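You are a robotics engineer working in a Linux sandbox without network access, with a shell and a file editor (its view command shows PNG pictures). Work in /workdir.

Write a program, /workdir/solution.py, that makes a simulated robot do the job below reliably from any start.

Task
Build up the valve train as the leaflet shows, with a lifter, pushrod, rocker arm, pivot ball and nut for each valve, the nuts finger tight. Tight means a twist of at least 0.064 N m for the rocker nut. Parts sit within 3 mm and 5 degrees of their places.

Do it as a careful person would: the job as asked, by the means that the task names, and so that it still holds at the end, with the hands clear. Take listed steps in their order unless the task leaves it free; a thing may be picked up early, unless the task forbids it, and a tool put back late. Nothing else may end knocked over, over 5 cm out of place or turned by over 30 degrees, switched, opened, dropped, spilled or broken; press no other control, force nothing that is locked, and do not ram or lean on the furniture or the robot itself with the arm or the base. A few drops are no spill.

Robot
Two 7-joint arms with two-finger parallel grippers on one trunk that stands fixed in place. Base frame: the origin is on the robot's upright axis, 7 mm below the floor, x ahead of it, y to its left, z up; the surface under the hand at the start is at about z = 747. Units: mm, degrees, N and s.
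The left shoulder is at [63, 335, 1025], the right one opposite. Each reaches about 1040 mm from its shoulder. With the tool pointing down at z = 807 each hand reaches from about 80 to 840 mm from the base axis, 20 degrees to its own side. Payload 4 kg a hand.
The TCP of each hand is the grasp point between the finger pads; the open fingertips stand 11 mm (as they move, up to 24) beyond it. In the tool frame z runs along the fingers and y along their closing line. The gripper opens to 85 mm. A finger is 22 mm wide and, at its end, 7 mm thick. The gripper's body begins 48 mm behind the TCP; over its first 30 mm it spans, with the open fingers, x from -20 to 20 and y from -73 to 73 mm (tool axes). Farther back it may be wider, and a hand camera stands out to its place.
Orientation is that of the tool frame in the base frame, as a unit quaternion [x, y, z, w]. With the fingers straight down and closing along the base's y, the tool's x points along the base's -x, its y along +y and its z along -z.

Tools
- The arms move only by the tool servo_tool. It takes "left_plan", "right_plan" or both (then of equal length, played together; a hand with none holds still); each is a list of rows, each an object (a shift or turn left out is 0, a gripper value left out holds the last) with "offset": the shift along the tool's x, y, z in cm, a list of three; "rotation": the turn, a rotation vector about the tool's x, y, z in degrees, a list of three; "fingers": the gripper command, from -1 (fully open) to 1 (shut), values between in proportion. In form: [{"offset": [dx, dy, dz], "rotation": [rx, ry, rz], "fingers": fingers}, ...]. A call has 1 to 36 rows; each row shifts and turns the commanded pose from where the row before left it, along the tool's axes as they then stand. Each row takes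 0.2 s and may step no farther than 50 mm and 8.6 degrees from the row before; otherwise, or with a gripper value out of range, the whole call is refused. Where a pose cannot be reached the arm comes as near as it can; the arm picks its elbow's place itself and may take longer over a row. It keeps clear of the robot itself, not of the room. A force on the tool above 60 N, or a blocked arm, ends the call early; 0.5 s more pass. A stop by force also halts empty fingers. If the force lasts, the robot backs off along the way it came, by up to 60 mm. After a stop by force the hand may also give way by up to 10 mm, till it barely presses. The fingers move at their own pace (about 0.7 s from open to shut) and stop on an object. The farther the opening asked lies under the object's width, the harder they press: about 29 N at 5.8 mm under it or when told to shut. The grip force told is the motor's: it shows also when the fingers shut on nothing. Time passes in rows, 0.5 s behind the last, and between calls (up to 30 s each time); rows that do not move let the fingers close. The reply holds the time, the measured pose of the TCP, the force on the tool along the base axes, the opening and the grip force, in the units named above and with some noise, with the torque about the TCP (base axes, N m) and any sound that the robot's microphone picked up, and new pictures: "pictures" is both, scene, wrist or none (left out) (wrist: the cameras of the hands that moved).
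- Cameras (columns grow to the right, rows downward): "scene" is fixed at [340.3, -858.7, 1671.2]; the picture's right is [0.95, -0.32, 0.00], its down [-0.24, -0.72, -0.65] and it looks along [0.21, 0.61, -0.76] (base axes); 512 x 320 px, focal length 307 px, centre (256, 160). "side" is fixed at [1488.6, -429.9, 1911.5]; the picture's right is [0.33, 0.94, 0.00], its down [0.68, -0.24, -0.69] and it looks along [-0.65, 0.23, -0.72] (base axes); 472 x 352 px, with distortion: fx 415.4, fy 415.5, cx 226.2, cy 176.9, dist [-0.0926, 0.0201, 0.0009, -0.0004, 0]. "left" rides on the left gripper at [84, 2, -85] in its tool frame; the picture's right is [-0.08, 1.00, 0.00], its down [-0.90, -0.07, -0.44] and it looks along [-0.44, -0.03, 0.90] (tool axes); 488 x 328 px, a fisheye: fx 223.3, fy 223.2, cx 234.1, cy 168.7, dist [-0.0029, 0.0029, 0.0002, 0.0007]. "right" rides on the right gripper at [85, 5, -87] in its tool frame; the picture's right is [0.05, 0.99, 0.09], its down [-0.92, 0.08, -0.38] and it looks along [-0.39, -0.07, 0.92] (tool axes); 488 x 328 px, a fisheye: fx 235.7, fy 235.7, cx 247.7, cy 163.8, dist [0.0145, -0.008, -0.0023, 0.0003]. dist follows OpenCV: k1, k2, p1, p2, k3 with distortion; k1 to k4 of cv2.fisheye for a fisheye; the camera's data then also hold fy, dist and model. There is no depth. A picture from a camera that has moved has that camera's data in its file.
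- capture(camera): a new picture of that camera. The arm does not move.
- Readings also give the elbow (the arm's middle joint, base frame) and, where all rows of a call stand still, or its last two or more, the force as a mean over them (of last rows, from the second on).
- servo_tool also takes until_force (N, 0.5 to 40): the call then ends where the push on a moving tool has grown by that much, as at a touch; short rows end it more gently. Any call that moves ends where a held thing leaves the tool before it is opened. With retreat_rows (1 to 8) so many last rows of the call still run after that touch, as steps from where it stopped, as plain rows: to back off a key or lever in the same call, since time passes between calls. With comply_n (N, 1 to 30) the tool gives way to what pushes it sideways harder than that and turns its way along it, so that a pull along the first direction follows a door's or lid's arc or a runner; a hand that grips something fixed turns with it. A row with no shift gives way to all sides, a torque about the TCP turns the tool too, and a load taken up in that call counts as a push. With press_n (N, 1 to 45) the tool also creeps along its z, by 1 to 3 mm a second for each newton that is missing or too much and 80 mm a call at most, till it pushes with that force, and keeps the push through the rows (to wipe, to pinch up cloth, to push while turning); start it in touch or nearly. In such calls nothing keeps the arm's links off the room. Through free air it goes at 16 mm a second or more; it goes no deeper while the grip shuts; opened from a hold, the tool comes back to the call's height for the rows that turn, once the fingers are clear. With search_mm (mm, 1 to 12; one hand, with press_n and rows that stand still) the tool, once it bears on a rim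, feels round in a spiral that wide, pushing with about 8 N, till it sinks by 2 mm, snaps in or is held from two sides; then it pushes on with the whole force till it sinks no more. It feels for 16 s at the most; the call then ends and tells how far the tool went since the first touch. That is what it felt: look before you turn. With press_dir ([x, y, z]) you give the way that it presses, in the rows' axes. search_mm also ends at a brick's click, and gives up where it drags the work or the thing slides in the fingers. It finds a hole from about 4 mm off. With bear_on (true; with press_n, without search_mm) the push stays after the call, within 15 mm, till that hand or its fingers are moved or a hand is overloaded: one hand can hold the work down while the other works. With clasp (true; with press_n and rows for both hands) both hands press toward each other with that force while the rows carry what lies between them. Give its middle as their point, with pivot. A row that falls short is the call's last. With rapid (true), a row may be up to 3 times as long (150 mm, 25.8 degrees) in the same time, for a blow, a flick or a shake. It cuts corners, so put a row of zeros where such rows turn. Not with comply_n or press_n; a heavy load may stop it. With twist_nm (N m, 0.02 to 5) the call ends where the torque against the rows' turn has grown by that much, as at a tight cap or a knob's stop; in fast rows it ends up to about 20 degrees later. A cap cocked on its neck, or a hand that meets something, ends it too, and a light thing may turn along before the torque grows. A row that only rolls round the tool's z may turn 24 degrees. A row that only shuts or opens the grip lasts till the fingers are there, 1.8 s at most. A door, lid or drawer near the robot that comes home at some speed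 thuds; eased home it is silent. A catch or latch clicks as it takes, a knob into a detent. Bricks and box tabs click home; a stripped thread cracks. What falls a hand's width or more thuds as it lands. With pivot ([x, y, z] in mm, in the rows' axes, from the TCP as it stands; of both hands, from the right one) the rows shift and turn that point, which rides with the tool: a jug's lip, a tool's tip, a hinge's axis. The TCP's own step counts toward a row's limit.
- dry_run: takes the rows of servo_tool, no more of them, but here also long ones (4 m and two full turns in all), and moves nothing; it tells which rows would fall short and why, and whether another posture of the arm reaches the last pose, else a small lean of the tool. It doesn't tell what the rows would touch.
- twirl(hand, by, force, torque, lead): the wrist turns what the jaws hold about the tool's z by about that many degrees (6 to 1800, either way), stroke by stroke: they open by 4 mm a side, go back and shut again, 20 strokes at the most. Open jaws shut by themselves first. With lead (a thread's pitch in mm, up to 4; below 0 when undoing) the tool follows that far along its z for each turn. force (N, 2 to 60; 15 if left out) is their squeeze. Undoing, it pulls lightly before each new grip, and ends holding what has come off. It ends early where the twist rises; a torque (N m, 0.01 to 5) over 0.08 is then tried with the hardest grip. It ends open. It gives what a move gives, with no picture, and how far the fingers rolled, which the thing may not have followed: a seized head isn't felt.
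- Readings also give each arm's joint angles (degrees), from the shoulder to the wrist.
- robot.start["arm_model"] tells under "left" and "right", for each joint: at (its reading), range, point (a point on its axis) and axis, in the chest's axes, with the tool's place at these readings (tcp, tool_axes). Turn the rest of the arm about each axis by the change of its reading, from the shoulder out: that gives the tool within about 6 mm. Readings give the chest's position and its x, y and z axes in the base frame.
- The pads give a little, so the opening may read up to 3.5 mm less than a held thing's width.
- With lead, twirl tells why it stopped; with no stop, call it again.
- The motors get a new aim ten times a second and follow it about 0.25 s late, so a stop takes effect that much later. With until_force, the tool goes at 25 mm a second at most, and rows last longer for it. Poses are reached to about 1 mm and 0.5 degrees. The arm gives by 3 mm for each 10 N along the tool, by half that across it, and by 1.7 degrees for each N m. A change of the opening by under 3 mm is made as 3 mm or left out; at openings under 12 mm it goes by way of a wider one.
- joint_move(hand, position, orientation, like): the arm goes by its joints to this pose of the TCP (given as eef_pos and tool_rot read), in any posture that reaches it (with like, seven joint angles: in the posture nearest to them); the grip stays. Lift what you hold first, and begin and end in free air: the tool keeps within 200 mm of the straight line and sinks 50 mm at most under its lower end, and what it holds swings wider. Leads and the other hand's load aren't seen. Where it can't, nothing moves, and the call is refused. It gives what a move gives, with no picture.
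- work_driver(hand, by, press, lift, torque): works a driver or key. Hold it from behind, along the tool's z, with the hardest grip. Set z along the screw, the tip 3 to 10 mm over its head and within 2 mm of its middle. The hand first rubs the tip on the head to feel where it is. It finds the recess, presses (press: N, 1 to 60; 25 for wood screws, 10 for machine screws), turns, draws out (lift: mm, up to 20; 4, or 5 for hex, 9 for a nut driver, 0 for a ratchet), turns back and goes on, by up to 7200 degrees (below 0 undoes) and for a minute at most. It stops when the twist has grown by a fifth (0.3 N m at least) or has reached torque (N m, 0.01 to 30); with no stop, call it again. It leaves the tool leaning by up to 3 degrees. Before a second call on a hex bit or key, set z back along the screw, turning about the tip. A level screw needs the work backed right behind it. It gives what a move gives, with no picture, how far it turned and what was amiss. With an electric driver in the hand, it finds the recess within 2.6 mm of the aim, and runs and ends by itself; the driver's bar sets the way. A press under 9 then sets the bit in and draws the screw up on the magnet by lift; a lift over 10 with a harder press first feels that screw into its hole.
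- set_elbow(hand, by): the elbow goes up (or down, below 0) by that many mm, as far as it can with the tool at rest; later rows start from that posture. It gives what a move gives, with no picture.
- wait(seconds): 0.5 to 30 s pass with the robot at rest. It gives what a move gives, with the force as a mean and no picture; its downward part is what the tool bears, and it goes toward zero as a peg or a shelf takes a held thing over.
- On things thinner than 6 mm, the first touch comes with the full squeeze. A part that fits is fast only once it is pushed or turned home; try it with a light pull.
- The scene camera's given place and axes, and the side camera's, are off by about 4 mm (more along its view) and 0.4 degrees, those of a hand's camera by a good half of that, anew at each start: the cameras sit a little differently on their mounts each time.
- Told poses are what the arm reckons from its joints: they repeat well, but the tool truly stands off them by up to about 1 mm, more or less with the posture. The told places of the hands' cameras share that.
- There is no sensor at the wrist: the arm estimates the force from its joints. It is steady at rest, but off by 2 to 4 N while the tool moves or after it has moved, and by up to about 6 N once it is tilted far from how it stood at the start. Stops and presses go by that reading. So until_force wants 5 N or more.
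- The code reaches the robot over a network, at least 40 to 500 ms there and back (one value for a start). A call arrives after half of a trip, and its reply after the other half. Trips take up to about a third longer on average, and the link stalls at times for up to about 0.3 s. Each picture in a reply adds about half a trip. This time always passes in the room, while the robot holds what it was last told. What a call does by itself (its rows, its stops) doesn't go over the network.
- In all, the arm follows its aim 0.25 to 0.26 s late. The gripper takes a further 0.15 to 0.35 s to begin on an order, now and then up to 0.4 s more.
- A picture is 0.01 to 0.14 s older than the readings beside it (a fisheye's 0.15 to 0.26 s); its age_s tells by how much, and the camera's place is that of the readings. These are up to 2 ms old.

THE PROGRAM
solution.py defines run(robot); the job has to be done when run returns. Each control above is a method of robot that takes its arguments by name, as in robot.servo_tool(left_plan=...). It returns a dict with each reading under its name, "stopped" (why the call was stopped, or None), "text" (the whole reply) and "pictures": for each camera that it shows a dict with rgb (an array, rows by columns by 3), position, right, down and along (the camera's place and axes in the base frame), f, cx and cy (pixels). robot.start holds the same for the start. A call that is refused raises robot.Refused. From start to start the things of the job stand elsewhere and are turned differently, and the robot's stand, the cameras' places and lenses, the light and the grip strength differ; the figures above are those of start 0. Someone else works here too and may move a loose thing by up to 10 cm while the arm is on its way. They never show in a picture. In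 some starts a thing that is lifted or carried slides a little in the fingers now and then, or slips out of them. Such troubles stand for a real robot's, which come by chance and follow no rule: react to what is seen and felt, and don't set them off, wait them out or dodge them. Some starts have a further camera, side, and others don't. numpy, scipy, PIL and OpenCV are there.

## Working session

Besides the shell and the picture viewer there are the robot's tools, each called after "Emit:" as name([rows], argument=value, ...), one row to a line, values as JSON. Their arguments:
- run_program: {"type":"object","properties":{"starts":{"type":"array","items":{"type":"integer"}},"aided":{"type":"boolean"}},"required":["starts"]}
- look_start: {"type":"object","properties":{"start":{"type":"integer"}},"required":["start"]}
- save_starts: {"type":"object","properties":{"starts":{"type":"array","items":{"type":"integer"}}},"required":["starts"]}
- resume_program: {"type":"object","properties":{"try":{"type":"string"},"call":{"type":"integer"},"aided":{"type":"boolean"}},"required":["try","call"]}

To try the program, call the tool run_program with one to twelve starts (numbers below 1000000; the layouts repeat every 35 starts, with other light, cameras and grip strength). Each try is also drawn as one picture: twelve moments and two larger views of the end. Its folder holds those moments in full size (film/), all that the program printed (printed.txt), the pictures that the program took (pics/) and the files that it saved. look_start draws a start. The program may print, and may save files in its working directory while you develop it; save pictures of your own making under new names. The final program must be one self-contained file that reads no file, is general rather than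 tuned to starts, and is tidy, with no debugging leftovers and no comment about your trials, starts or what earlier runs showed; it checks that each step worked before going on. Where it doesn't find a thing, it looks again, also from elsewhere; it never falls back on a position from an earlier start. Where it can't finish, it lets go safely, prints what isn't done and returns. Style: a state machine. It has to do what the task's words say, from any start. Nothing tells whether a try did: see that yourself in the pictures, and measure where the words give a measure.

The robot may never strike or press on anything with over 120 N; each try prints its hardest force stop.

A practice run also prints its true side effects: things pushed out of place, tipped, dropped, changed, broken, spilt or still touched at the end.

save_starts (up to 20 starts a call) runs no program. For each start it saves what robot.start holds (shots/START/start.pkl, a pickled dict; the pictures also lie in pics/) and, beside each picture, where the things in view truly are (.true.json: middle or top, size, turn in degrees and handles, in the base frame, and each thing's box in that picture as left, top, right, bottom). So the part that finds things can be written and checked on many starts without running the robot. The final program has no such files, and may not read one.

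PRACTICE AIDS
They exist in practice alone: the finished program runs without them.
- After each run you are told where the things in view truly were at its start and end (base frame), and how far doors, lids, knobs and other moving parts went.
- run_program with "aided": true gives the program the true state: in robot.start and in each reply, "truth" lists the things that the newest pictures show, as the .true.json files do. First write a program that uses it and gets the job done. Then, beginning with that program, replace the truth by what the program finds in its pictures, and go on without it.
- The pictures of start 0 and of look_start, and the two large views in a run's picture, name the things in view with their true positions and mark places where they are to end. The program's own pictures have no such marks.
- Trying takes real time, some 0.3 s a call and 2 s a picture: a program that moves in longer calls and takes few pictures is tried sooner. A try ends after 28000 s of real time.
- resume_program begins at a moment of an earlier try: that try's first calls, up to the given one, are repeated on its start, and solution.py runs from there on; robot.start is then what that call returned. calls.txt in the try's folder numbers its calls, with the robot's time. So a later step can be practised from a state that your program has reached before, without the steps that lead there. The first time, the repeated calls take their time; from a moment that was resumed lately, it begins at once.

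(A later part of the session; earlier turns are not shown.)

View /workdir/v/a.png

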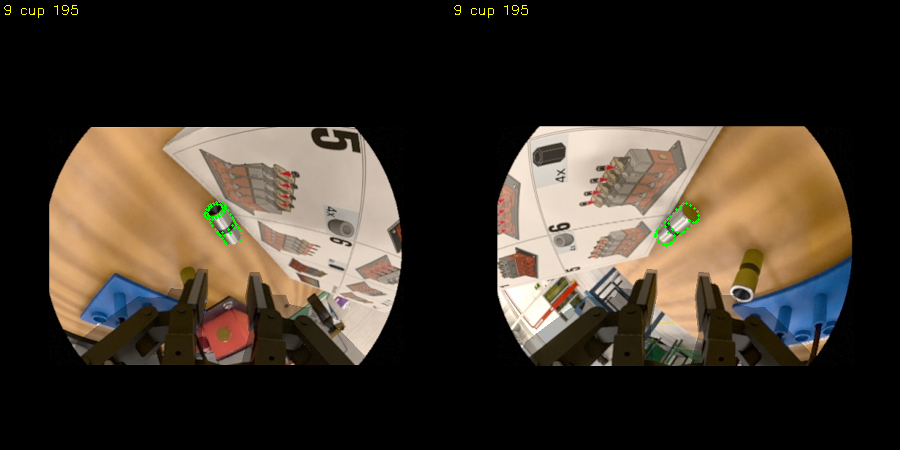

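```bash
cd /workdir && ls && cat inject.json && wc -l src/*.py && cat build.py && cat devrun.py
```

```text
R.txt
__pycache__
build.py
cache
calib.pkl
calib2.pkl
cl.py
coarse.pkl
collect.py
crop.py
devlog.py
devrun.py
dv.py
e1.py
ed.py
inject.json
k1.py
layouts.txt
lg.sh
lib.py
m1.py
m2.py
m3.py
m4.py
m5.py
m6.py
mont.py
ms.py
ok.py
pics
resume.txt
runs
sh.py
shots
show.py
solution.py
src
src_bak1
src_bak2
start0
t1.py
t10.py
t11.py
t12.py
t13.py
t14.py
t15.py
t16.py
t17.py
t18.py
t19.py
t2.py
t20.py
t21.py
t22.py
t23.py
t24.py
t25.py
t26.py
t27.py
t28.py
t29.py
t3.py
t30.py
t31.py
t32.py
t33.py
t34.py
t35.py
t36.py
t37.py
t38.py
t39.py
t4.py
t40.py
t41.py
t5.py
t6.py
t7.py
t8.py
t9.py
tr.sh
tt.py
up.py
v
xp.py
{"lifter":[4,2],"pushrod":[3,1],"rocker arm":[4,2],"pivot ball":[4,2],"nut":[3],"seed":1}
   195 src/a_geometry.py
   110 src/b_shapes.py
   267 src/c_vision.py
   223 src/d_arm.py
   148 src/e_ground.py
   136 src/f_parts.py
   296 src/g_finding.py
   169 src/h_bench.py
   230 src/i_planning.py
   411 src/j_steps.py
   286 src/k_job.py
  2471 total
import glob,sys,re
def source(): return '\n\n'.join(open(f).read() for f in sorted(glob.glob('/workdir/src/[a-z]_*.py'))).rstrip('\n')+'\n'
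if __name__=='__main__':
    s=source(); open('/workdir/lib.py','w').write(s)
    if 'dev' in sys.argv: open('/workdir/solution.py','w').write(s+'\n\n'+open('/workdir/devrun.py').read())
    if 'final' in sys.argv: open('/workdir/solution.py','w').write(''.join(l for l in s.splitlines(True) if not l.rstrip().endswith('# dev')))
"""dev harness, appended to the library in solution.py"""
import sys,time,pickle,traceback,glob,os
sys.path.insert(0,'/workdir')
import devlog
cv2.setNumThreads(1)
ROBOT=None
def describe(pl):
    if pl is None: return '-'
    return '%s c%.0f p%+.0f r%.0f w%.0f o%d v%s'%(pl.arm.side[0],pl.cost,np.sign(pl.tool[2,0])*angle_between(pl.tool[:3,2],-Z),90-angle_between(pl.tool[:3,1],Z),pl.width,pl.opening-pl.width,pl.valve)+('' if pl.push is None else ' push %s'%pl.push.round())
def inject(job):
    """drop tests: config in /workdir/inject.json, by kind -> how many of the picks are dropped"""
    import json
    if ROBOT is None or not os.path.exists('/workdir/inject.json'): return
    cfg=json.load(open('/workdir/inject.json')); arm=job.arm; k=arm.held.kind; done=inject.__dict__.setdefault('done',{})
    key=(k.name,len(job.open_valves(k)))
    if key in done or key[1] not in cfg.get(k.name,[]): return
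    done[key]=1; rng=np.random.default_rng(int(abs(arm.pose[0,3])*10)+cfg.get('seed',0))
    for _ in range(30):
        to=unit((job.bench.engine-arm.pose)[:3,3]*(1,1,0))
        goal=shift(rng.uniform(-60,60,3)*(1,1,0)+rng.uniform(0,120)*to+rng.uniform(30,170)*Z)@arm.pose
        if arm.strain(goal)[0]<.9 and job.bench.clearance(arm,goal,arm.hand)[0]>15 and job.bench.route(arm,goal) and distance_from(*job.bench.table.top,goal[None,:3,3]*(1,1,0)+job.bench.table_z*Z)[0]<-70: break
    else: return
    job.bench.travel(arm,[goal]); note('INJECT drop',k.name,arm.pose[:3,3])
    arm.follow(glide(arm.pose,shift(rng.uniform(-8,8,3))@arm.pose,2),gap=min(arm.gap+25,85),rest=2)
    raise Trouble('injected drop')
def pk(p): return None if p is None else (KINDS.index(p.kind),p.pose,p.score)
def every(b): return b.loose+b.hunches+list(b.fitted.values())
def unpk(p): return None if p is None else Part(KINDS[p[0]],p[1],p[2])
def note(*a,job=None,**shots):
    if ROBOT is None:
        if os.environ.get('NOTE'): print('   ',*a)
        return
    print('%4d %4.0f %3.0f'%(ROBOT.n,ROBOT.t,time.process_time()),'' if job else '    ',*a)
    def put(**d): pickle.dump(dict(d,n=ROBOT.n),SHOTS); SHOTS.flush()
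    for s in shots.values():
        v=s[0]; pic=dict(v.picture,rgb=cv2.imencode('.png',np.ascontiguousarray(v.picture['rgb']))[1])
        put(tag=a[0],pic=pic,tool=v.tool,err=v.mount.error,wood=v.mount.wood,clear=cv2.imencode('.png',v.clear)[1],part=pk(s[1]),engine=s[2] if len(s)>2 else None)
    if job and job.bench and job.bench.table:
        b=job.bench; t=b.table; pl=job.plan
        if getattr(t,'dumped',None) is not t.trays:
            t.dumped=t.trays; put(tag='table',engine=t.engine,trays=[(TRAYS.index(s),p) for s,p in t.trays],top=(t.top[0].corners,t.top[1]),relief=vars(t.clutter[0]))
        put(tag='state',state=a[0],engine=b.engine,loose=[pk(p) for p in b.loose],hunches=[pk(p) for p in b.hunches],prints=b.fingerprints,fitted={(KINDS.index(k),v):pk(p) for (k,v),p in b.fitted.items()},held=pk(job.arm.held),arm=job.arm.side,
            mounts={x.side:(x.mount.error,x.mount.wood) for x in job.arms},target=every(b).index(job.target) if job.target in every(b) else None,
            plan=pl and dict(vars(pl),arm=pl.arm.side,part=pk(pl.part)),simple={k:v for k,v in vars(job).items() if isinstance(v,(int,float,set))})
def records(path):
    out=[]
    with open(path+'/shots.pkl','rb') as f:
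        while True:
            try: out.append(pickle.load(f))
            except EOFError: return out
class Still:
    def __init__(s,d): s.start=d
def restore(path,n,state=None):
    """the job as it was at the last state change up to call n"""
    L=devlog.read(path+'/log.pkl',1); R=records(path); job=Job(Still(L[0][2]))
    t=[r for r in R if r['tag']=='table' and r['n']<=n][-1]; s=[r for r in R if r['tag']=='state' and r['n']<=n and state in(None,r['state'])][-1]
    for e in L[:n+1]: job.link.readings.update({k:v for k,v in e[2].items() if k!='pictures'})
    b=job.bench=Bench(s['engine']); tb=b.table=Table.__new__(Table); rel=Relief.__new__(Relief); vars(rel).update(t['relief'])
    tb.engine=t['engine']; tb.trays=[(TRAYS[i],p) for i,p in t['trays']]; tb.top=Shape([t['top'][0]]),t['top'][1]; tb.clutter=rel,t['engine']
    b.loose=[unpk(p) for p in s['loose']]; b.fitted={(KINDS[k],v):unpk(p) for (k,v),p in s['fitted'].items()}
    b.hunches=[unpk(p) for p in s.get('hunches',[])]; b.fingerprints=s.get('prints',[])
    A={a.side:a for a in job.arms}; job.arm=A[s['arm']]; job.arm.held=unpk(s['held']); vars(job).update(s['simple'])
    for h,(e,w) in s['mounts'].items(): A[h].mount.correct(e); A[h].mount.wood=w
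    job.target=None if s['target'] is None else every(b)[s['target']]
    if s['plan']: job.plan=Plan(**dict(s['plan'],arm=A[s['plan']['arm']],part=job.target or unpk(s['plan']['part'])))
    return job,State[s['state']],L[:n+1]
def run(robot):
    global ROBOT,SHOTS
    out=sys.stdout; sys.stdout=open('out.txt','w',buffering=1); np.set_printoptions(precision=1,suppress=True,linewidth=250,legacy='1.25')
    SHOTS=open('shots.pkl','wb')
    try:
        if robot.start['time_s']>0:
            path,n,*mode=open('/workdir/resume.txt').read().split(); job,state,L=restore('/workdir/runs/'+path,int(n))
            ROBOT=job.link.robot=devlog.Logged(robot,devlog.read('/workdir/runs/'+path+'/log.pkl',0)[:int(n)+1]); job.link.readings.update(robot.start); job.setbacks=min(job.setbacks,1); job.laps=0; state=State[mode[0]] if mode else state; job.run(state)
        else: ROBOT=devlog.Logged(robot); Job(ROBOT).run()
    except Exception: traceback.print_exc(file=sys.stdout)
    sys.stdout=out
```

```bash
cd /workdir && mv inject.json inject.off && cat src/a_geometry.py src/b_shapes.py src/c_vision.py
```

```text
"""Builds up a four-valve train: lifters, pushrods, rocker arms, pivot balls and nuts.

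Units are mm and degrees. A pose is a 4 x 4 matrix in the robot's base frame; the pose of a
thing also carries the common scale of the engine and its parts, which the cameras measure.
"""
import contextlib
import copy
import enum
import functools
import heapq
import itertools
from dataclasses import dataclass, replace

import cv2
import numpy as np
from scipy import ndimage
from scipy.spatial import ConvexHull
from scipy.spatial.transform import Rotation

# ---------------------------------------------------------------------------- geometry

X, Y, Z = np.eye(3)


def unit(v):
    return v / (np.linalg.norm(v, axis=-1, keepdims=True) + 1e-12)


def shift(*offset):
    pose = np.eye(4)
    pose[:3, 3] = np.ravel(offset)
    return pose


def turn(vector):
    """The pose that turns by a rotation vector."""
    pose = np.eye(4)
    pose[:3, :3] = cv2.Rodrigues(np.radians(np.asarray(vector, float)))[0]
    return pose


def scaled(scale):
    return np.diag([scale, scale, scale, 1.0])


def scale_of(pose):
    return np.linalg.norm(pose[:3, 0])


def rigid(pose):
    return pose @ scaled(1 / scale_of(pose))


def inverse(pose):
    return np.linalg.inv(pose)


def apply(pose, points):
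    return np.asarray(points) @ pose[:3, :3].T + pose[:3, 3]


def turn_about(point, vector):
    return shift(point) @ turn(vector) @ shift(-np.asarray(point))


def frame(origin, y_axis, z_axis):
    """The pose with this z axis and, as nearly as possible, this y axis."""
    z_axis = unit(np.asarray(z_axis, float))
    x_axis = unit(np.cross(y_axis, z_axis))
    pose = shift(origin)
    pose[:3, :3] = np.column_stack([x_axis, np.cross(z_axis, x_axis), z_axis])
    return pose


def rotation_between(a, b):
    """The rotation vector from pose a to pose b, in the axes of a."""
    return Rotation.from_matrix(rigid(a)[:3, :3].T @ rigid(b)[:3, :3]).as_rotvec(degrees=True)


def angle_between(a, b):
    return np.degrees(np.arccos(np.clip(unit(a) @ unit(b), -1, 1)))


def heading(vector):
    return np.degrees(np.arctan2(vector[1], vector[0]))


def bearing(degrees):
    return np.array([np.cos(np.radians(degrees)), np.sin(np.radians(degrees)), 0.0])


def spins(count):
    """So many turns about z, evenly spaced."""
    return np.array([turn(360 * i / count * Z) for i in range(count)])


def polygon(x, y, z, radius, corners):
    return np.array([(x, y, z) + radius * bearing(360 * i / corners) for i in range(corners)])


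def box(xs, ys, zs):
    return np.array(list(itertools.product(xs, ys, zs)), float)


def grid(xs, ys):
    return np.stack(np.broadcast_arrays(xs[:, None], ys, 0.0), -1)


def post(x, y, radius, zs, corners=12):
    return np.vstack([polygon(x, y, z, radius, corners) for z in zs])


def slab(profile, ys):
    return np.array([(x, y, z) for x, z in profile for y in ys], float)


def line(a, b, spacing, radius=0.0):
    """Edge samples (point, tangent, radius); with a radius, one outline of a cylinder."""
    a, b = np.array(a, float), np.array(b, float)
    count = max(1, round(np.linalg.norm(b - a) / spacing))
    return np.array([[*(a + (b - a) * (i + 0.5) / count), *unit(b - a), radius] for i in range(count)])


def chain(points, spacing, closed=False):
    points = list(points) + ([points[0]] if closed else [])
    return np.vstack([line(a, b, spacing) for a, b in zip(points, points[1:])])


def ring(x, y, z, radius, count):
    tangents = np.cross(Z, polygon(0, 0, 0, 1, count))
    return np.column_stack([polygon(x, y, z, radius, count), tangents, np.zeros(count)])


def flanks(x, y, radius, zs, spacing):
    return np.vstack([line((x, y, zs[0]), (x, y, zs[1]), spacing, r) for r in (radius, -radius)])


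def rectangle(xs, ys, z, spacing):
    corners = [(xs[0], ys[0], z), (xs[1], ys[0], z), (xs[1], ys[1], z), (xs[0], ys[1], z)]
    return chain(corners, spacing, closed=True)


class Shape:
    """A union of convex solids. A camera sees its edges, and its rims where they bound its outline."""

    BEVELS = unit(np.delete(box((-1, 0, 1), (-1, 0, 1), (-1, 0, 1)), 13, axis=0))

    def __init__(self, solids, edges=(), rims=()):
        faces = [np.unique(ConvexHull(solid).equations.round(5), axis=0) for solid in solids]
        bevels = [np.column_stack([self.BEVELS, -(solid @ self.BEVELS.T).max(0)]) for solid in solids]
        self.faces = np.float32(np.vstack(faces)), np.cumsum([0] + [len(planes) for planes in faces[:-1]])
        self.bevelled = [np.float32(np.vstack(pair)) for pair in zip(faces, bevels)]
        self.boxes = np.float32(bevels)[:, np.abs(self.BEVELS).max(1) > 0.99].swapaxes(0, 1).reshape(-1, 4)
        self.corners = np.vstack(solids)
        self.low, self.high = self.corners.min(0), self.corners.max(0)
        self.edges = np.vstack([np.zeros((0, 7)), *edges, *rims])
        self.is_rim = np.arange(len(self.edges)) >= sum(map(len, edges))

    @staticmethod
    def _heights(planes, points):
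        return planes[:, :3] @ np.asarray(points, np.float32).T + planes[:, 3:]

    def distance(self, points, exact_within=np.inf):
        """A lower bound of each point's distance, negative inside."""
        bounds = self._heights(self.boxes, points).reshape(6, len(self.bevelled), len(points)).max(0)
        near = bounds < exact_within
        for i in np.flatnonzero(near.any(1)):
            bounds[i, near[i]] = self._heights(self.bevelled[i], points[near[i]]).max(0)
        return bounds.min(0)

    def hides(self, points, eye, skin=0.35):
        """Whether the shape, less its skin, lies between each point and the eye, or each point's own eye."""
        planes, firsts = self.faces
        start = self._heights(planes, points) + skin
        rate = self._heights(planes, np.atleast_2d(eye)) + skin - start
        rate[np.abs(rate) < 1e-6] = 1e-6
        crossing = -start / rate
        enter = np.maximum.reduceat(np.where(rate < 0, crossing, 0), firsts)
        leave = np.minimum.reduceat(np.where(rate > 0, crossing, 1), firsts)
        return (enter < leave).any(0)

    def outline(self, eye):
        """The edge points that the eye sees, and their tangents."""
        points, tangents, radii = self.edges[:, :3], self.edges[:, 3:6], self.edges[:, 6:]
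        points = points + radii * unit(np.cross(tangents, points - eye))
        seen = ~self.hides(points, eye)
        rims = points[seen & self.is_rim]
        here, behind = self.distance(np.vstack([rims, rims + 2 * unit(rims - eye)]), 1).reshape(2, -1)
        seen[seen & self.is_rim] = (here < 0.5) & (behind > np.minimum(here, 0) - 0.1)
        return points[seen], tangents[seen]


def distance_from(shape, pose, points, exact_within=np.inf):
    scale = scale_of(pose)
    return scale * shape.distance(apply(inverse(pose), points), exact_within / scale)
# ---------------------------------------------------------------------------- the engine

# The engine's frame lies on the table midway between the studs; x runs from bores to valves.
VALVE_YS = (-81.5, -29.2, 29.2, 81.5)
BORE_X, BORE_TOP, STUD_TOP, SPRING_X, SPRING_TOP, GUIDE_TOP = -60.4, 61.0, 231.5, 36.5, 201.5, 176.8
PLATE = ((-94.8, 85.6), (-150.4, 150.4), (0, 8))
SHELF = ((-83.4, -17), (-112.5, 112.5), (8, 24))
BLOCK = ((-17.5, 67), (-112.5, 112.5), (8, 101))
HEAD = ((-18, 67.5), (-113, 113), (101, 161))
BOLTS = box((-78.2, 69), (-134, 134), (8,))


def engine_shape():
    solids = [box(*PLATE), box(*SHELF), box(*BLOCK), box(*HEAD), box((-66, -54), (-81, 81), (20, 50))]
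    edges = [rectangle((-19, 68.2), (-114, 114), 101.2, 14)]
    for y in VALVE_YS:
        guide = [(-36, y - 14.3), (12.5, y - 14.3), (12.5, y + 14.3), (-36, y + 14.3)]
        solids += [post(BORE_X, y, 17.5, (20, BORE_TOP)), post(0, y, 13, (161, 174), 8),
                   box((-40, 12.5), (y - 14.3, y + 14.3), (174, GUIDE_TOP)),
                   post(0, y, 4.8, (GUIDE_TOP, STUD_TOP), 8), post(SPRING_X, y, 14.4, (161, SPRING_TOP))]
        edges += [ring(BORE_X, y, BORE_TOP, 17.5, 16), ring(SPRING_X, y, SPRING_TOP, 14.4, 20),
                  flanks(0, y, 4.8, (192, 228), 6), chain([(*corner, GUIDE_TOP) for corner in guide], 8)]
    return Shape(solids, edges, [rectangle(*PLATE[:2], z, 10) for z in PLATE[2]])


def faces(xs, ys, zs, spacing):
    """Points spread over the top and the sides of a box."""
    limits = (xs, ys, zs)
    inner = [np.arange(a + (b - a) % spacing / 2, b, spacing) for a, b in limits]
    return np.vstack([box(*inner[:axis], limits[axis][axis == 2:], *inner[axis + 1:]) for axis in range(3)])


def engine_colours():
    """Points on the engine and on the wood about it, with their usual colours."""
    wood = box((-125, -105, 100, 125), range(-140, 141, 35), (0,))
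    rims = np.vstack([polygon(SPRING_X, y, SPRING_TOP, 9, 4) for y in VALVE_YS])
    groups = [(faces(*PLATE, 22), (50, 48, 48)), (faces(*SHELF, 24), (125, 48, 22)),
              (faces(*BLOCK, 24), (135, 50, 20)), (faces(*HEAD, 22), (90, 84, 74)), (wood, (190, 140, 70)),
              (box((-24, -10, 4), VALVE_YS, (GUIDE_TOP,)), (35, 33, 33)), (rims, (160, 135, 65))]
    return np.vstack([p for p, _ in groups]), np.vstack([np.tile(c, (len(p), 1)) for p, c in groups])


def tray_shape(length, fittings):
    """A tray with rows (x, radius, height) of rings, sleeves or pegs."""
    xs, ys = (-length / 2, length / 2), (-99.5, 99.5)
    posts = [post(x, y, radius, (TRAY_TOP, TRAY_TOP + height), 8)
             for x, radius, height in fittings for y in SLEEVES[:, 1]]
    return Shape([box(xs, ys, (0, TRAY_TOP)), *posts], rims=[rectangle(xs, ys, z, 10) for z in (0, TRAY_TOP)])


ENGINE = engine_shape()
ENGINE_BULK = Shape([box((-18, 68), (-113, 113), (0, 161)), box((-40, 50), (-96, 96), (161, 200)),
                     box((-78, -17), (-100, 100), (0, 58))])
TRAY_TOP = 10.0
SLEEVES = box((46,), (-76, -25.3, 25.3, 76), (TRAY_TOP,))
TRAYS = (tray_shape(150, [(-28, 15, 6), (46, 8, 35)]), tray_shape(219, [(57, 3, 5), (-17, 3, 5), (-68, 3, 5)]))

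# ---------------------------------------------------------------------------- the gripper

OPEN = 85.0
PAD_LENGTH = 37.5


def tip_reach(gap):
    """How far the fingertips stand beyond the TCP at this opening."""
    return np.sqrt(57.5 ** 2 - (gap / 2 - 5.5) ** 2) - 33


def balls(radius, xs, ys, zs):
    return np.array([(*centre, radius) for centre in itertools.product(xs, ys, zs)], float)


def link(radius, xs, a, b, count):
    return np.array([(x, *point, radius) for x in xs for point in np.linspace(a, b, count)])


@functools.lru_cache(maxsize=None)
def finger_links(gap):
    """The links of both fingers in the tool frame, each as balls (x, y, z, radius)."""
    y, z = gap / 2, tip_reach(gap)
    knuckle, heel = (y + 7.7, z - 44.5), (y + 25.7, z - 51)
    crank = (30.6, -83.5) + 31.7 * bearing(33 - np.degrees(np.arcsin((y - 5.5) / 57.5)))[:2]
    finger = [link(3.3, (-7.7, -2.6, 2.6, 7.7), (y + 3.3, z - 3.3), (y + 3.3, z - 35), 7),
              link(4.5, (-3.5, 3.5), (y + 7.5, z - 16), (y + 8.5, z - 36), 4),
              link(7, (-7, 7), knuckle, heel, 3), link(7, (-13, 0, 13), knuckle, (13.2, -77.5), 5),
              link(8, (-7, 7), heel, crank, 5)]
    return [part * (1, side, 1, 1) for part in finger for side in (1, -1)]


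PALM = np.vstack([balls(10, (-10, 10), (-28, 0, 28), (-75,)), balls(14, (-22, 22), (-18, 0, 18), (-98,))])
WRIST = np.vstack([balls(47, (0,), (0,), range(-135, -330, -35)), balls(13, (-41,), (-10, 10), (-95, -115)),
                   balls(27, (81,), (0,), (-99,)), balls(25, (60,), (-28, 0, 28), (-150,))])


@functools.lru_cache(maxsize=None)
def hand_balls(gap):
    return np.vstack([*finger_links(gap), PALM, WRIST])


def open_pads_shape():
    solids, edges = [], []
    for side in (1, -1):
        face, inner, outer = side * 42.5, side * 43.7, side * 49.1
        solids.append(box((-11, 11), (face, outer), (-26.5, 11)))
        edges += [chain([(11, inner, -26.5), (11, outer, -26.5), (11, outer, 7.5), (11, inner, 7.5)], 2, True),
                  line((-6, face, 10.8), (6, face, 10.8), 1.5), line((-10.7, face, -24), (-10.7, face, 5), 2)]
    return Shape(solids, edges)


OPEN_PADS = open_pads_shape()
# ---------------------------------------------------------------------------- pictures


def ramp(values, none, full):
    return np.clip((values - none) / (full - none), 0, 1)


class Mount:
    """How a camera truly sits against its told place, in its own axes, and how it sees the table's colour."""

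    def __init__(self):
        self.error, self.offset = np.zeros(6), np.eye(4)
        self.wood = None

    def correct(self, error):
        self.error, self.offset = error, shift(error[:3]) @ turn(error[3:])


class View:
    """A picture with its camera."""

    def __init__(self, picture, mount, tool=None):
        self.rgb = np.asarray(picture["rgb"], np.float32)
        self.picture, self.mount, self.tool = picture, mount, tool
        self.told = frame(picture["position"], picture["down"], picture["along"])
        self.focal = float(picture["f"]), float(picture.get("fy", picture["f"]))
        self.centre = float(picture["cx"]) - 0.5, float(picture["cy"]) - 0.5
        self.fisheye = picture.get("model") == "fisheye"
        self.distortion = [float(k) for k in picture.get("dist", ())][:4 if self.fisheye else 2]
        rows, columns = np.indices(self.rgb.shape[:2])
        off_axis = np.hypot(columns - self.centre[0], rows - self.centre[1]) / self.focal[0]
        self.lit = (off_axis < (1.06 if self.fisheye else np.inf)).astype(np.uint8)
        self.clear = self.lit.copy()
        self.screens = []

    @property
    def pose(self):
        return self.told @ self.mount.offset

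    @property
    def eye(self):
        return self.pose[:3, 3]

    def halved(self):
        """The same view with half the resolution."""
        picture = {name: value / 2 if name in ("f", "fy", "cx", "cy") else value for name, value in self.picture.items()}
        picture["rgb"] = cv2.resize(self.rgb, None, fx=0.5, fy=0.5, interpolation=cv2.INTER_AREA)
        view = View(picture, self.mount, self.tool)
        view.clear, view.screens = self.clear[::2, ::2].copy(), self.screens
        return view

    def lens(self, points):
        """The pixels of points given in the camera's frame."""
        x, y, z = points[..., 0], points[..., 1], points[..., 2]
        radius = np.sqrt(x * x + y * y) + 1e-9
        ideal = np.arctan2(radius, z)
        if not self.fisheye:
            ideal = np.tan(np.minimum(ideal, 1.0))
        square, bend = ideal * ideal, 0
        for coefficient in self.distortion[::-1]:
            bend = (bend + coefficient) * square
        stretch = ideal * (1 + bend) / radius
        return np.stack([x * stretch * self.focal[0] + self.centre[0], y * stretch * self.focal[1] + self.centre[1]], -1)

    def project(self, points, offsets=None):
        """The pixels of points; with offsets, a row of them for each offset."""
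        pose = self.pose
        points = (points - pose[:3, 3]) @ pose[:3, :3]
        if offsets is not None:
            points = np.float32(points.T)[:, None] + np.float32((offsets @ pose[:3, :3]).T)[:, :, None]
            points = np.moveaxis(points, 0, -1)
        return self.lens(points)

    def unscreened(self, points, ends=None):
        """Whether no known thing stands between each point and the camera, or else each point's own far end."""
        free, both = np.ones(len(points), bool), np.vstack([points, self.eye if ends is None else ends])
        for shape, pose in self.screens if len(points) else ():
            local = apply(inverse(pose), both)
            if (local.min(0) < shape.high).all() and (local.max(0) > shape.low).all():
                free &= ~shape.hides(local[:len(points)], local[len(points):])
        return free

    def sample(self, pixels, image=None, fingers_too=False):
        """The image's values at these pixels, and whether the pixels show the room."""
        image = self.rgb if image is None else image
        shape, count = pixels.shape[:-1], pixels.size // 2
        places = np.zeros((count // 128 + 1, 128, 2), np.float32)
        places.reshape(-1)[:pixels.size] = pixels.ravel()
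        values = cv2.remap(image, places, None, cv2.INTER_LINEAR, borderMode=cv2.BORDER_REPLICATE)
        clear = cv2.remap(self.lit if fingers_too else self.clear, places, None, cv2.INTER_NEAREST)
        values = values.reshape(-1, *image.shape[2:])[:count]
        return values.reshape(shape + image.shape[2:]), clear.ravel()[:count].reshape(shape) > 0

    def tones(self):
        """For each pixel, on a log scale: its redness, its yellowness and its brightness."""
        red, green, blue = cv2.split(np.log(cv2.GaussianBlur(self.rgb, (0, 0), 0.6) + 10))
        return cv2.merge([red - green, green - blue, np.maximum(np.maximum(red, green), blue)])

    def grounds(self):
        """Which pixels have the colour of the table, and which that of a tray."""
        (redness, yellowness, brightness), usual = cv2.split(self.tones), self.mount.wood
        wood = (np.abs(redness - usual[0]) < 0.12) & (yellowness > 0.6 * usual[1]) & (brightness > usual[2] - 0.8)
        tray = (redness < -0.3) & (yellowness < -0.15)
        return cv2.morphologyEx(np.dstack([wood, tray]).astype(np.float32), cv2.MORPH_OPEN, np.ones((3, 3)))

    def finishes(self):
        """How much each pixel looks like black oxide, like steel and like yellow zinc, from 0 to 1."""
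        (redness, yellowness, brightness), usual = cv2.split(self.tones), self.mount.wood
        darkness = np.float32(usual[2]) - brightness
        black = ramp(darkness, 0.6, 1.4)
        steel = ramp(np.hypot(np.minimum(redness - 0.05, 0.3 * redness), yellowness - 0.05), 0.45, 0.15) * ramp(darkness, 1.2, 0.7)
        zinc = ramp(np.abs(redness - 0.15), 0.4, 0.2) * ramp(yellowness, 0.2, 0.5) * ramp(darkness, 1.6, 1.1)
        return cv2.merge([black, steel, zinc])

    def grain(self):
        """The direction across the edge at each pixel, its angle doubled; near unit length at a clear edge."""
        shade = np.log(cv2.GaussianBlur(self.rgb, (0, 0), 0.7) + 25)
        shade = 2 * shade - shade.mean(2, keepdims=True)
        du, dv = (cv2.Scharr(shade, -1, *order, scale=1 / 32) for order in ((1, 0), (0, 1)))
        uu, uv, vv = (du * du).mean(2), (du * dv).mean(2), (dv * dv).mean(2)
        return cv2.merge([uu - vv, 2 * uv]) / (uu + vv + 0.04 ** 2)[..., None]

    def bustle(self):
        """How much edges of unlike direction meet about each pixel."""
        strength = cv2.GaussianBlur(np.linalg.norm(self.grain, axis=2), (0, 0), 4)
        return strength - np.linalg.norm(cv2.GaussianBlur(self.grain, (0, 0), 4), axis=2)


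def match_edges(view, shape, placing, reach):
    """Looks for the shape's edges within so many pixels of where they should show.

    Gives the miss of each in pixels, its weight, and how it depends on the placing's entries.
    """
    points, tangents = shape.outline(inverse(placing)[:3, 3])
    if not len(points):
        return np.zeros(0), np.zeros(0), np.zeros((0, 12))
    seen = apply(placing, points)
    pixels = view.lens(seen)
    slopes = (view.lens(seen[:, None] + 0.1 * np.eye(3)) - pixels[:, None]) / 0.1
    along = unit(np.einsum("nij,ni->nj", slopes, tangents @ placing[:3, :3].T))
    across = along[:, ::-1] * (1, -1)
    steps = np.arange(-reach - 1.5, reach + 1.6, 0.5)
    strip = pixels[:, None] + steps[:, None] * across[:, None]
    strips = np.stack([strip + side * along[:, None] for side in (-1, 0, 1)], 1)
    colours, clear = view.sample(strips, fingers_too=shape is OPEN_PADS)
    profile = colours.mean(1)
    contrast = np.linalg.norm(profile[:, 4:] + profile[:, 3:-1] - profile[:, 1:-3] - profile[:, :-4], axis=2)
    steps = steps[2:-2]
    before, here, after = contrast[:, :-2], contrast[:, 1:-1], contrast[:, 2:]
    merit = here * (here >= before) * (here > after) * np.exp(-(steps[1:-1] / reach) ** 2)
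    pick = np.arange(len(points)), merit.argmax(1)
    before, here, after = before[pick], here[pick], after[pick]
    miss = steps[1:-1][pick[1]] + np.clip(0.25 * (before - after) / (before - 2 * here + after - 1e-6), -0.3, 0.3)
    shown = clear.all((1, 2)) & view.unscreened(apply(view.pose, seen))
    weight = shown * (merit[pick] > 0) * here ** 2 / (here ** 2 + 40 ** 2)
    pull = np.einsum("nij,nj->ni", slopes, across)
    terms = pull[:, :, None] * np.column_stack([points, np.ones(len(points))])[:, None]
    return miss, weight, terms.reshape(-1, 12)


def align(sights, values, leeway, reaches, expected=0.0):
    """Adjusts values until the shapes lie on the edges in the pictures.

    sights(values) lists (view, shape, the shape's pose in that camera's frame); leeway is how
    far each value may be expected to stray.
    """
    values, leeway = np.array(values, float), np.array(leeway, float)
    for reach in reaches:
        current = sights(values)
        probes = [sights(values + 1e-3 * step) for step in np.eye(len(values))]
        stiffness, push = np.diag(leeway ** -2.0), (expected - values) / leeway ** 2
        rows, misses, weights = [], [], []
        for i, (view, shape, placing) in enumerate(current):
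            miss, weight, terms = match_edges(view, shape, placing, reach)
            rates = np.array([(probe[i][2] - placing)[:3].ravel() / 1e-3 for probe in probes])
            rows.append(terms @ rates.T)
            misses.append(miss)
            weights.append(weight)
        rows, misses, weights = np.vstack(rows), np.concatenate(misses), np.concatenate(weights)
        step = np.zeros(len(values))
        for tolerance in (1.0, 0.5, 0.3, 0.3):
            trust = weights / (1 + ((misses - rows @ step) / (tolerance * reach)) ** 2) ** 2
            step = np.linalg.solve(stiffness + rows.T @ (rows * trust[:, None]), push + rows.T @ (trust * misses))
        values += step
    return values


def spot_engine(views, table_z):
    """The rough pose of the engine: where its colours fit the pictures best."""
    points, colours = engine_colours()
    usual = np.log(colours + 20.0)

    def scores(pose, offsets):
        total = np.zeros(len(offsets))
        for view in views:
            shown = ~ENGINE.hides(points, apply(inverse(pose), view.pose[:3, 3]))
            found, clear = view.sample(view.project(apply(pose, points[shown]) + offsets[:, None]))
            share = clear[..., None] / (clear.sum(1)[:, None, None] + 1e-6)
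            a, b = (c - (c * share).sum(1, keepdims=True) for c in (np.log(found + 20), usual[shown][None]))
            a, b = (c - 0.6 * c.mean(2, keepdims=True) for c in (a, b))
            spread = np.sqrt((a * a * share).sum((1, 2)) * (b * b * share).sum((1, 2))) + 0.01
            total += clear.mean(1) * (a * b * share).sum((1, 2)) / spread
        return total

    def best(poses, offsets):
        rated = [(scores(pose, offsets), pose) for pose in poses]
        values, pose = max(rated, key=lambda pair: pair[0].max())
        return shift(offsets[values.argmax()]) @ pose, values.max()

    cells = [shift(x, y, table_z) @ turn(yaw * Z)
             for x in range(350, 851, 150) for y in range(-600, 601, 150) for yaw in range(-45, 46, 15)]
    pose, _ = best(cells, box(range(-60, 66, 25), range(-60, 66, 25), (0,)))
    close = [pose @ turn(yaw * Z) @ scaled(scale) for yaw in range(-12, 13, 3) for scale in (0.93, 1, 1.07)]
    return best(close, box(range(-20, 21, 5), range(-20, 21, 5), (-10, 0, 10)))


def mask_fingers(view, gap):
    """Marks the pixels that the hand's own fingers cover."""
    placing, view.clear = inverse(view.pose) @ view.tool, view.lit.copy()
    for part in (*finger_links(gap), PALM):
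        hull = part[:, None, :3] + (part[:, None, 3:] + 0.5) * box((-1, 1), (-1, 1), (-1, 1))
        pixels = view.lens(apply(placing, hull.reshape(-1, 3)))
        cv2.fillConvexPoly(view.clear, cv2.convexHull(pixels.round().astype(np.int32)), 0)


def spot_pads(views):
    """Roughly how a hand camera is shifted, from where its open fingers show."""
    light = box((11,), (-46.4, 46.4), range(-24, 7, 3))
    dark = np.vstack([box((-7, 0, 7), (-42.5, 42.5), range(-22, 8, 5)), box((11,), (-47, -45, 45, 47), (-31,))])
    shifts = box(range(-9, 10), range(-9, 10), range(-12, 13, 2))
    score = 0
    for view in views:
        placing, shade = inverse(view.told) @ view.tool, np.log(view.rgb.mean(2) + 10)
        a, b = (view.sample(view.lens(apply(placing, p) - shifts[:, None]), shade)[0] for p in (light, dark))
        score = score + a.mean(1) - b.mean(1) - 2 * a.std(1) - 2 * b.std(1)
    return np.concatenate([shifts[score.argmax()], np.zeros(3)])


def calibrate(views, engine, reaches):
    """Fits the engine's pose and scale together with the mounts of the hand cameras."""
    mounts = list(dict.fromkeys(view.mount for view in views))

    def place(values):
        for i, mount in enumerate(mounts):
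            mount.correct(values[5 + 6 * i:11 + 6 * i])
        return shift(values[:3]) @ engine @ turn(values[3] * Z) @ scaled(1 + values[4] / 100)

    def sights(values):
        pose = place(values)
        cameras = [(view, inverse(view.pose)) for view in views]
        return ([(view, ENGINE, camera @ pose) for view, camera in cameras]
                + [(view, OPEN_PADS, camera @ view.tool) for view, camera in cameras])

    values = np.concatenate([np.zeros(5), *(mount.error for mount in mounts)])
    return place(align(sights, values, [30, 30, 30, 10, 10] + len(mounts) * [3, 3, 4, 0.3, 0.3, 0.3], reaches))


def agreement(views, shape, pose):
    """The share of the shape's edges in view that lie on edges in the pictures."""
    matches = [match_edges(view, shape, inverse(view.pose) @ pose, 2) for view in views]
    hits = sum(weight @ (np.abs(miss) < 0.8) for miss, weight, _ in matches)
    return hits / (sum(np.count_nonzero(weight) for _, weight, _ in matches) + 1)
```

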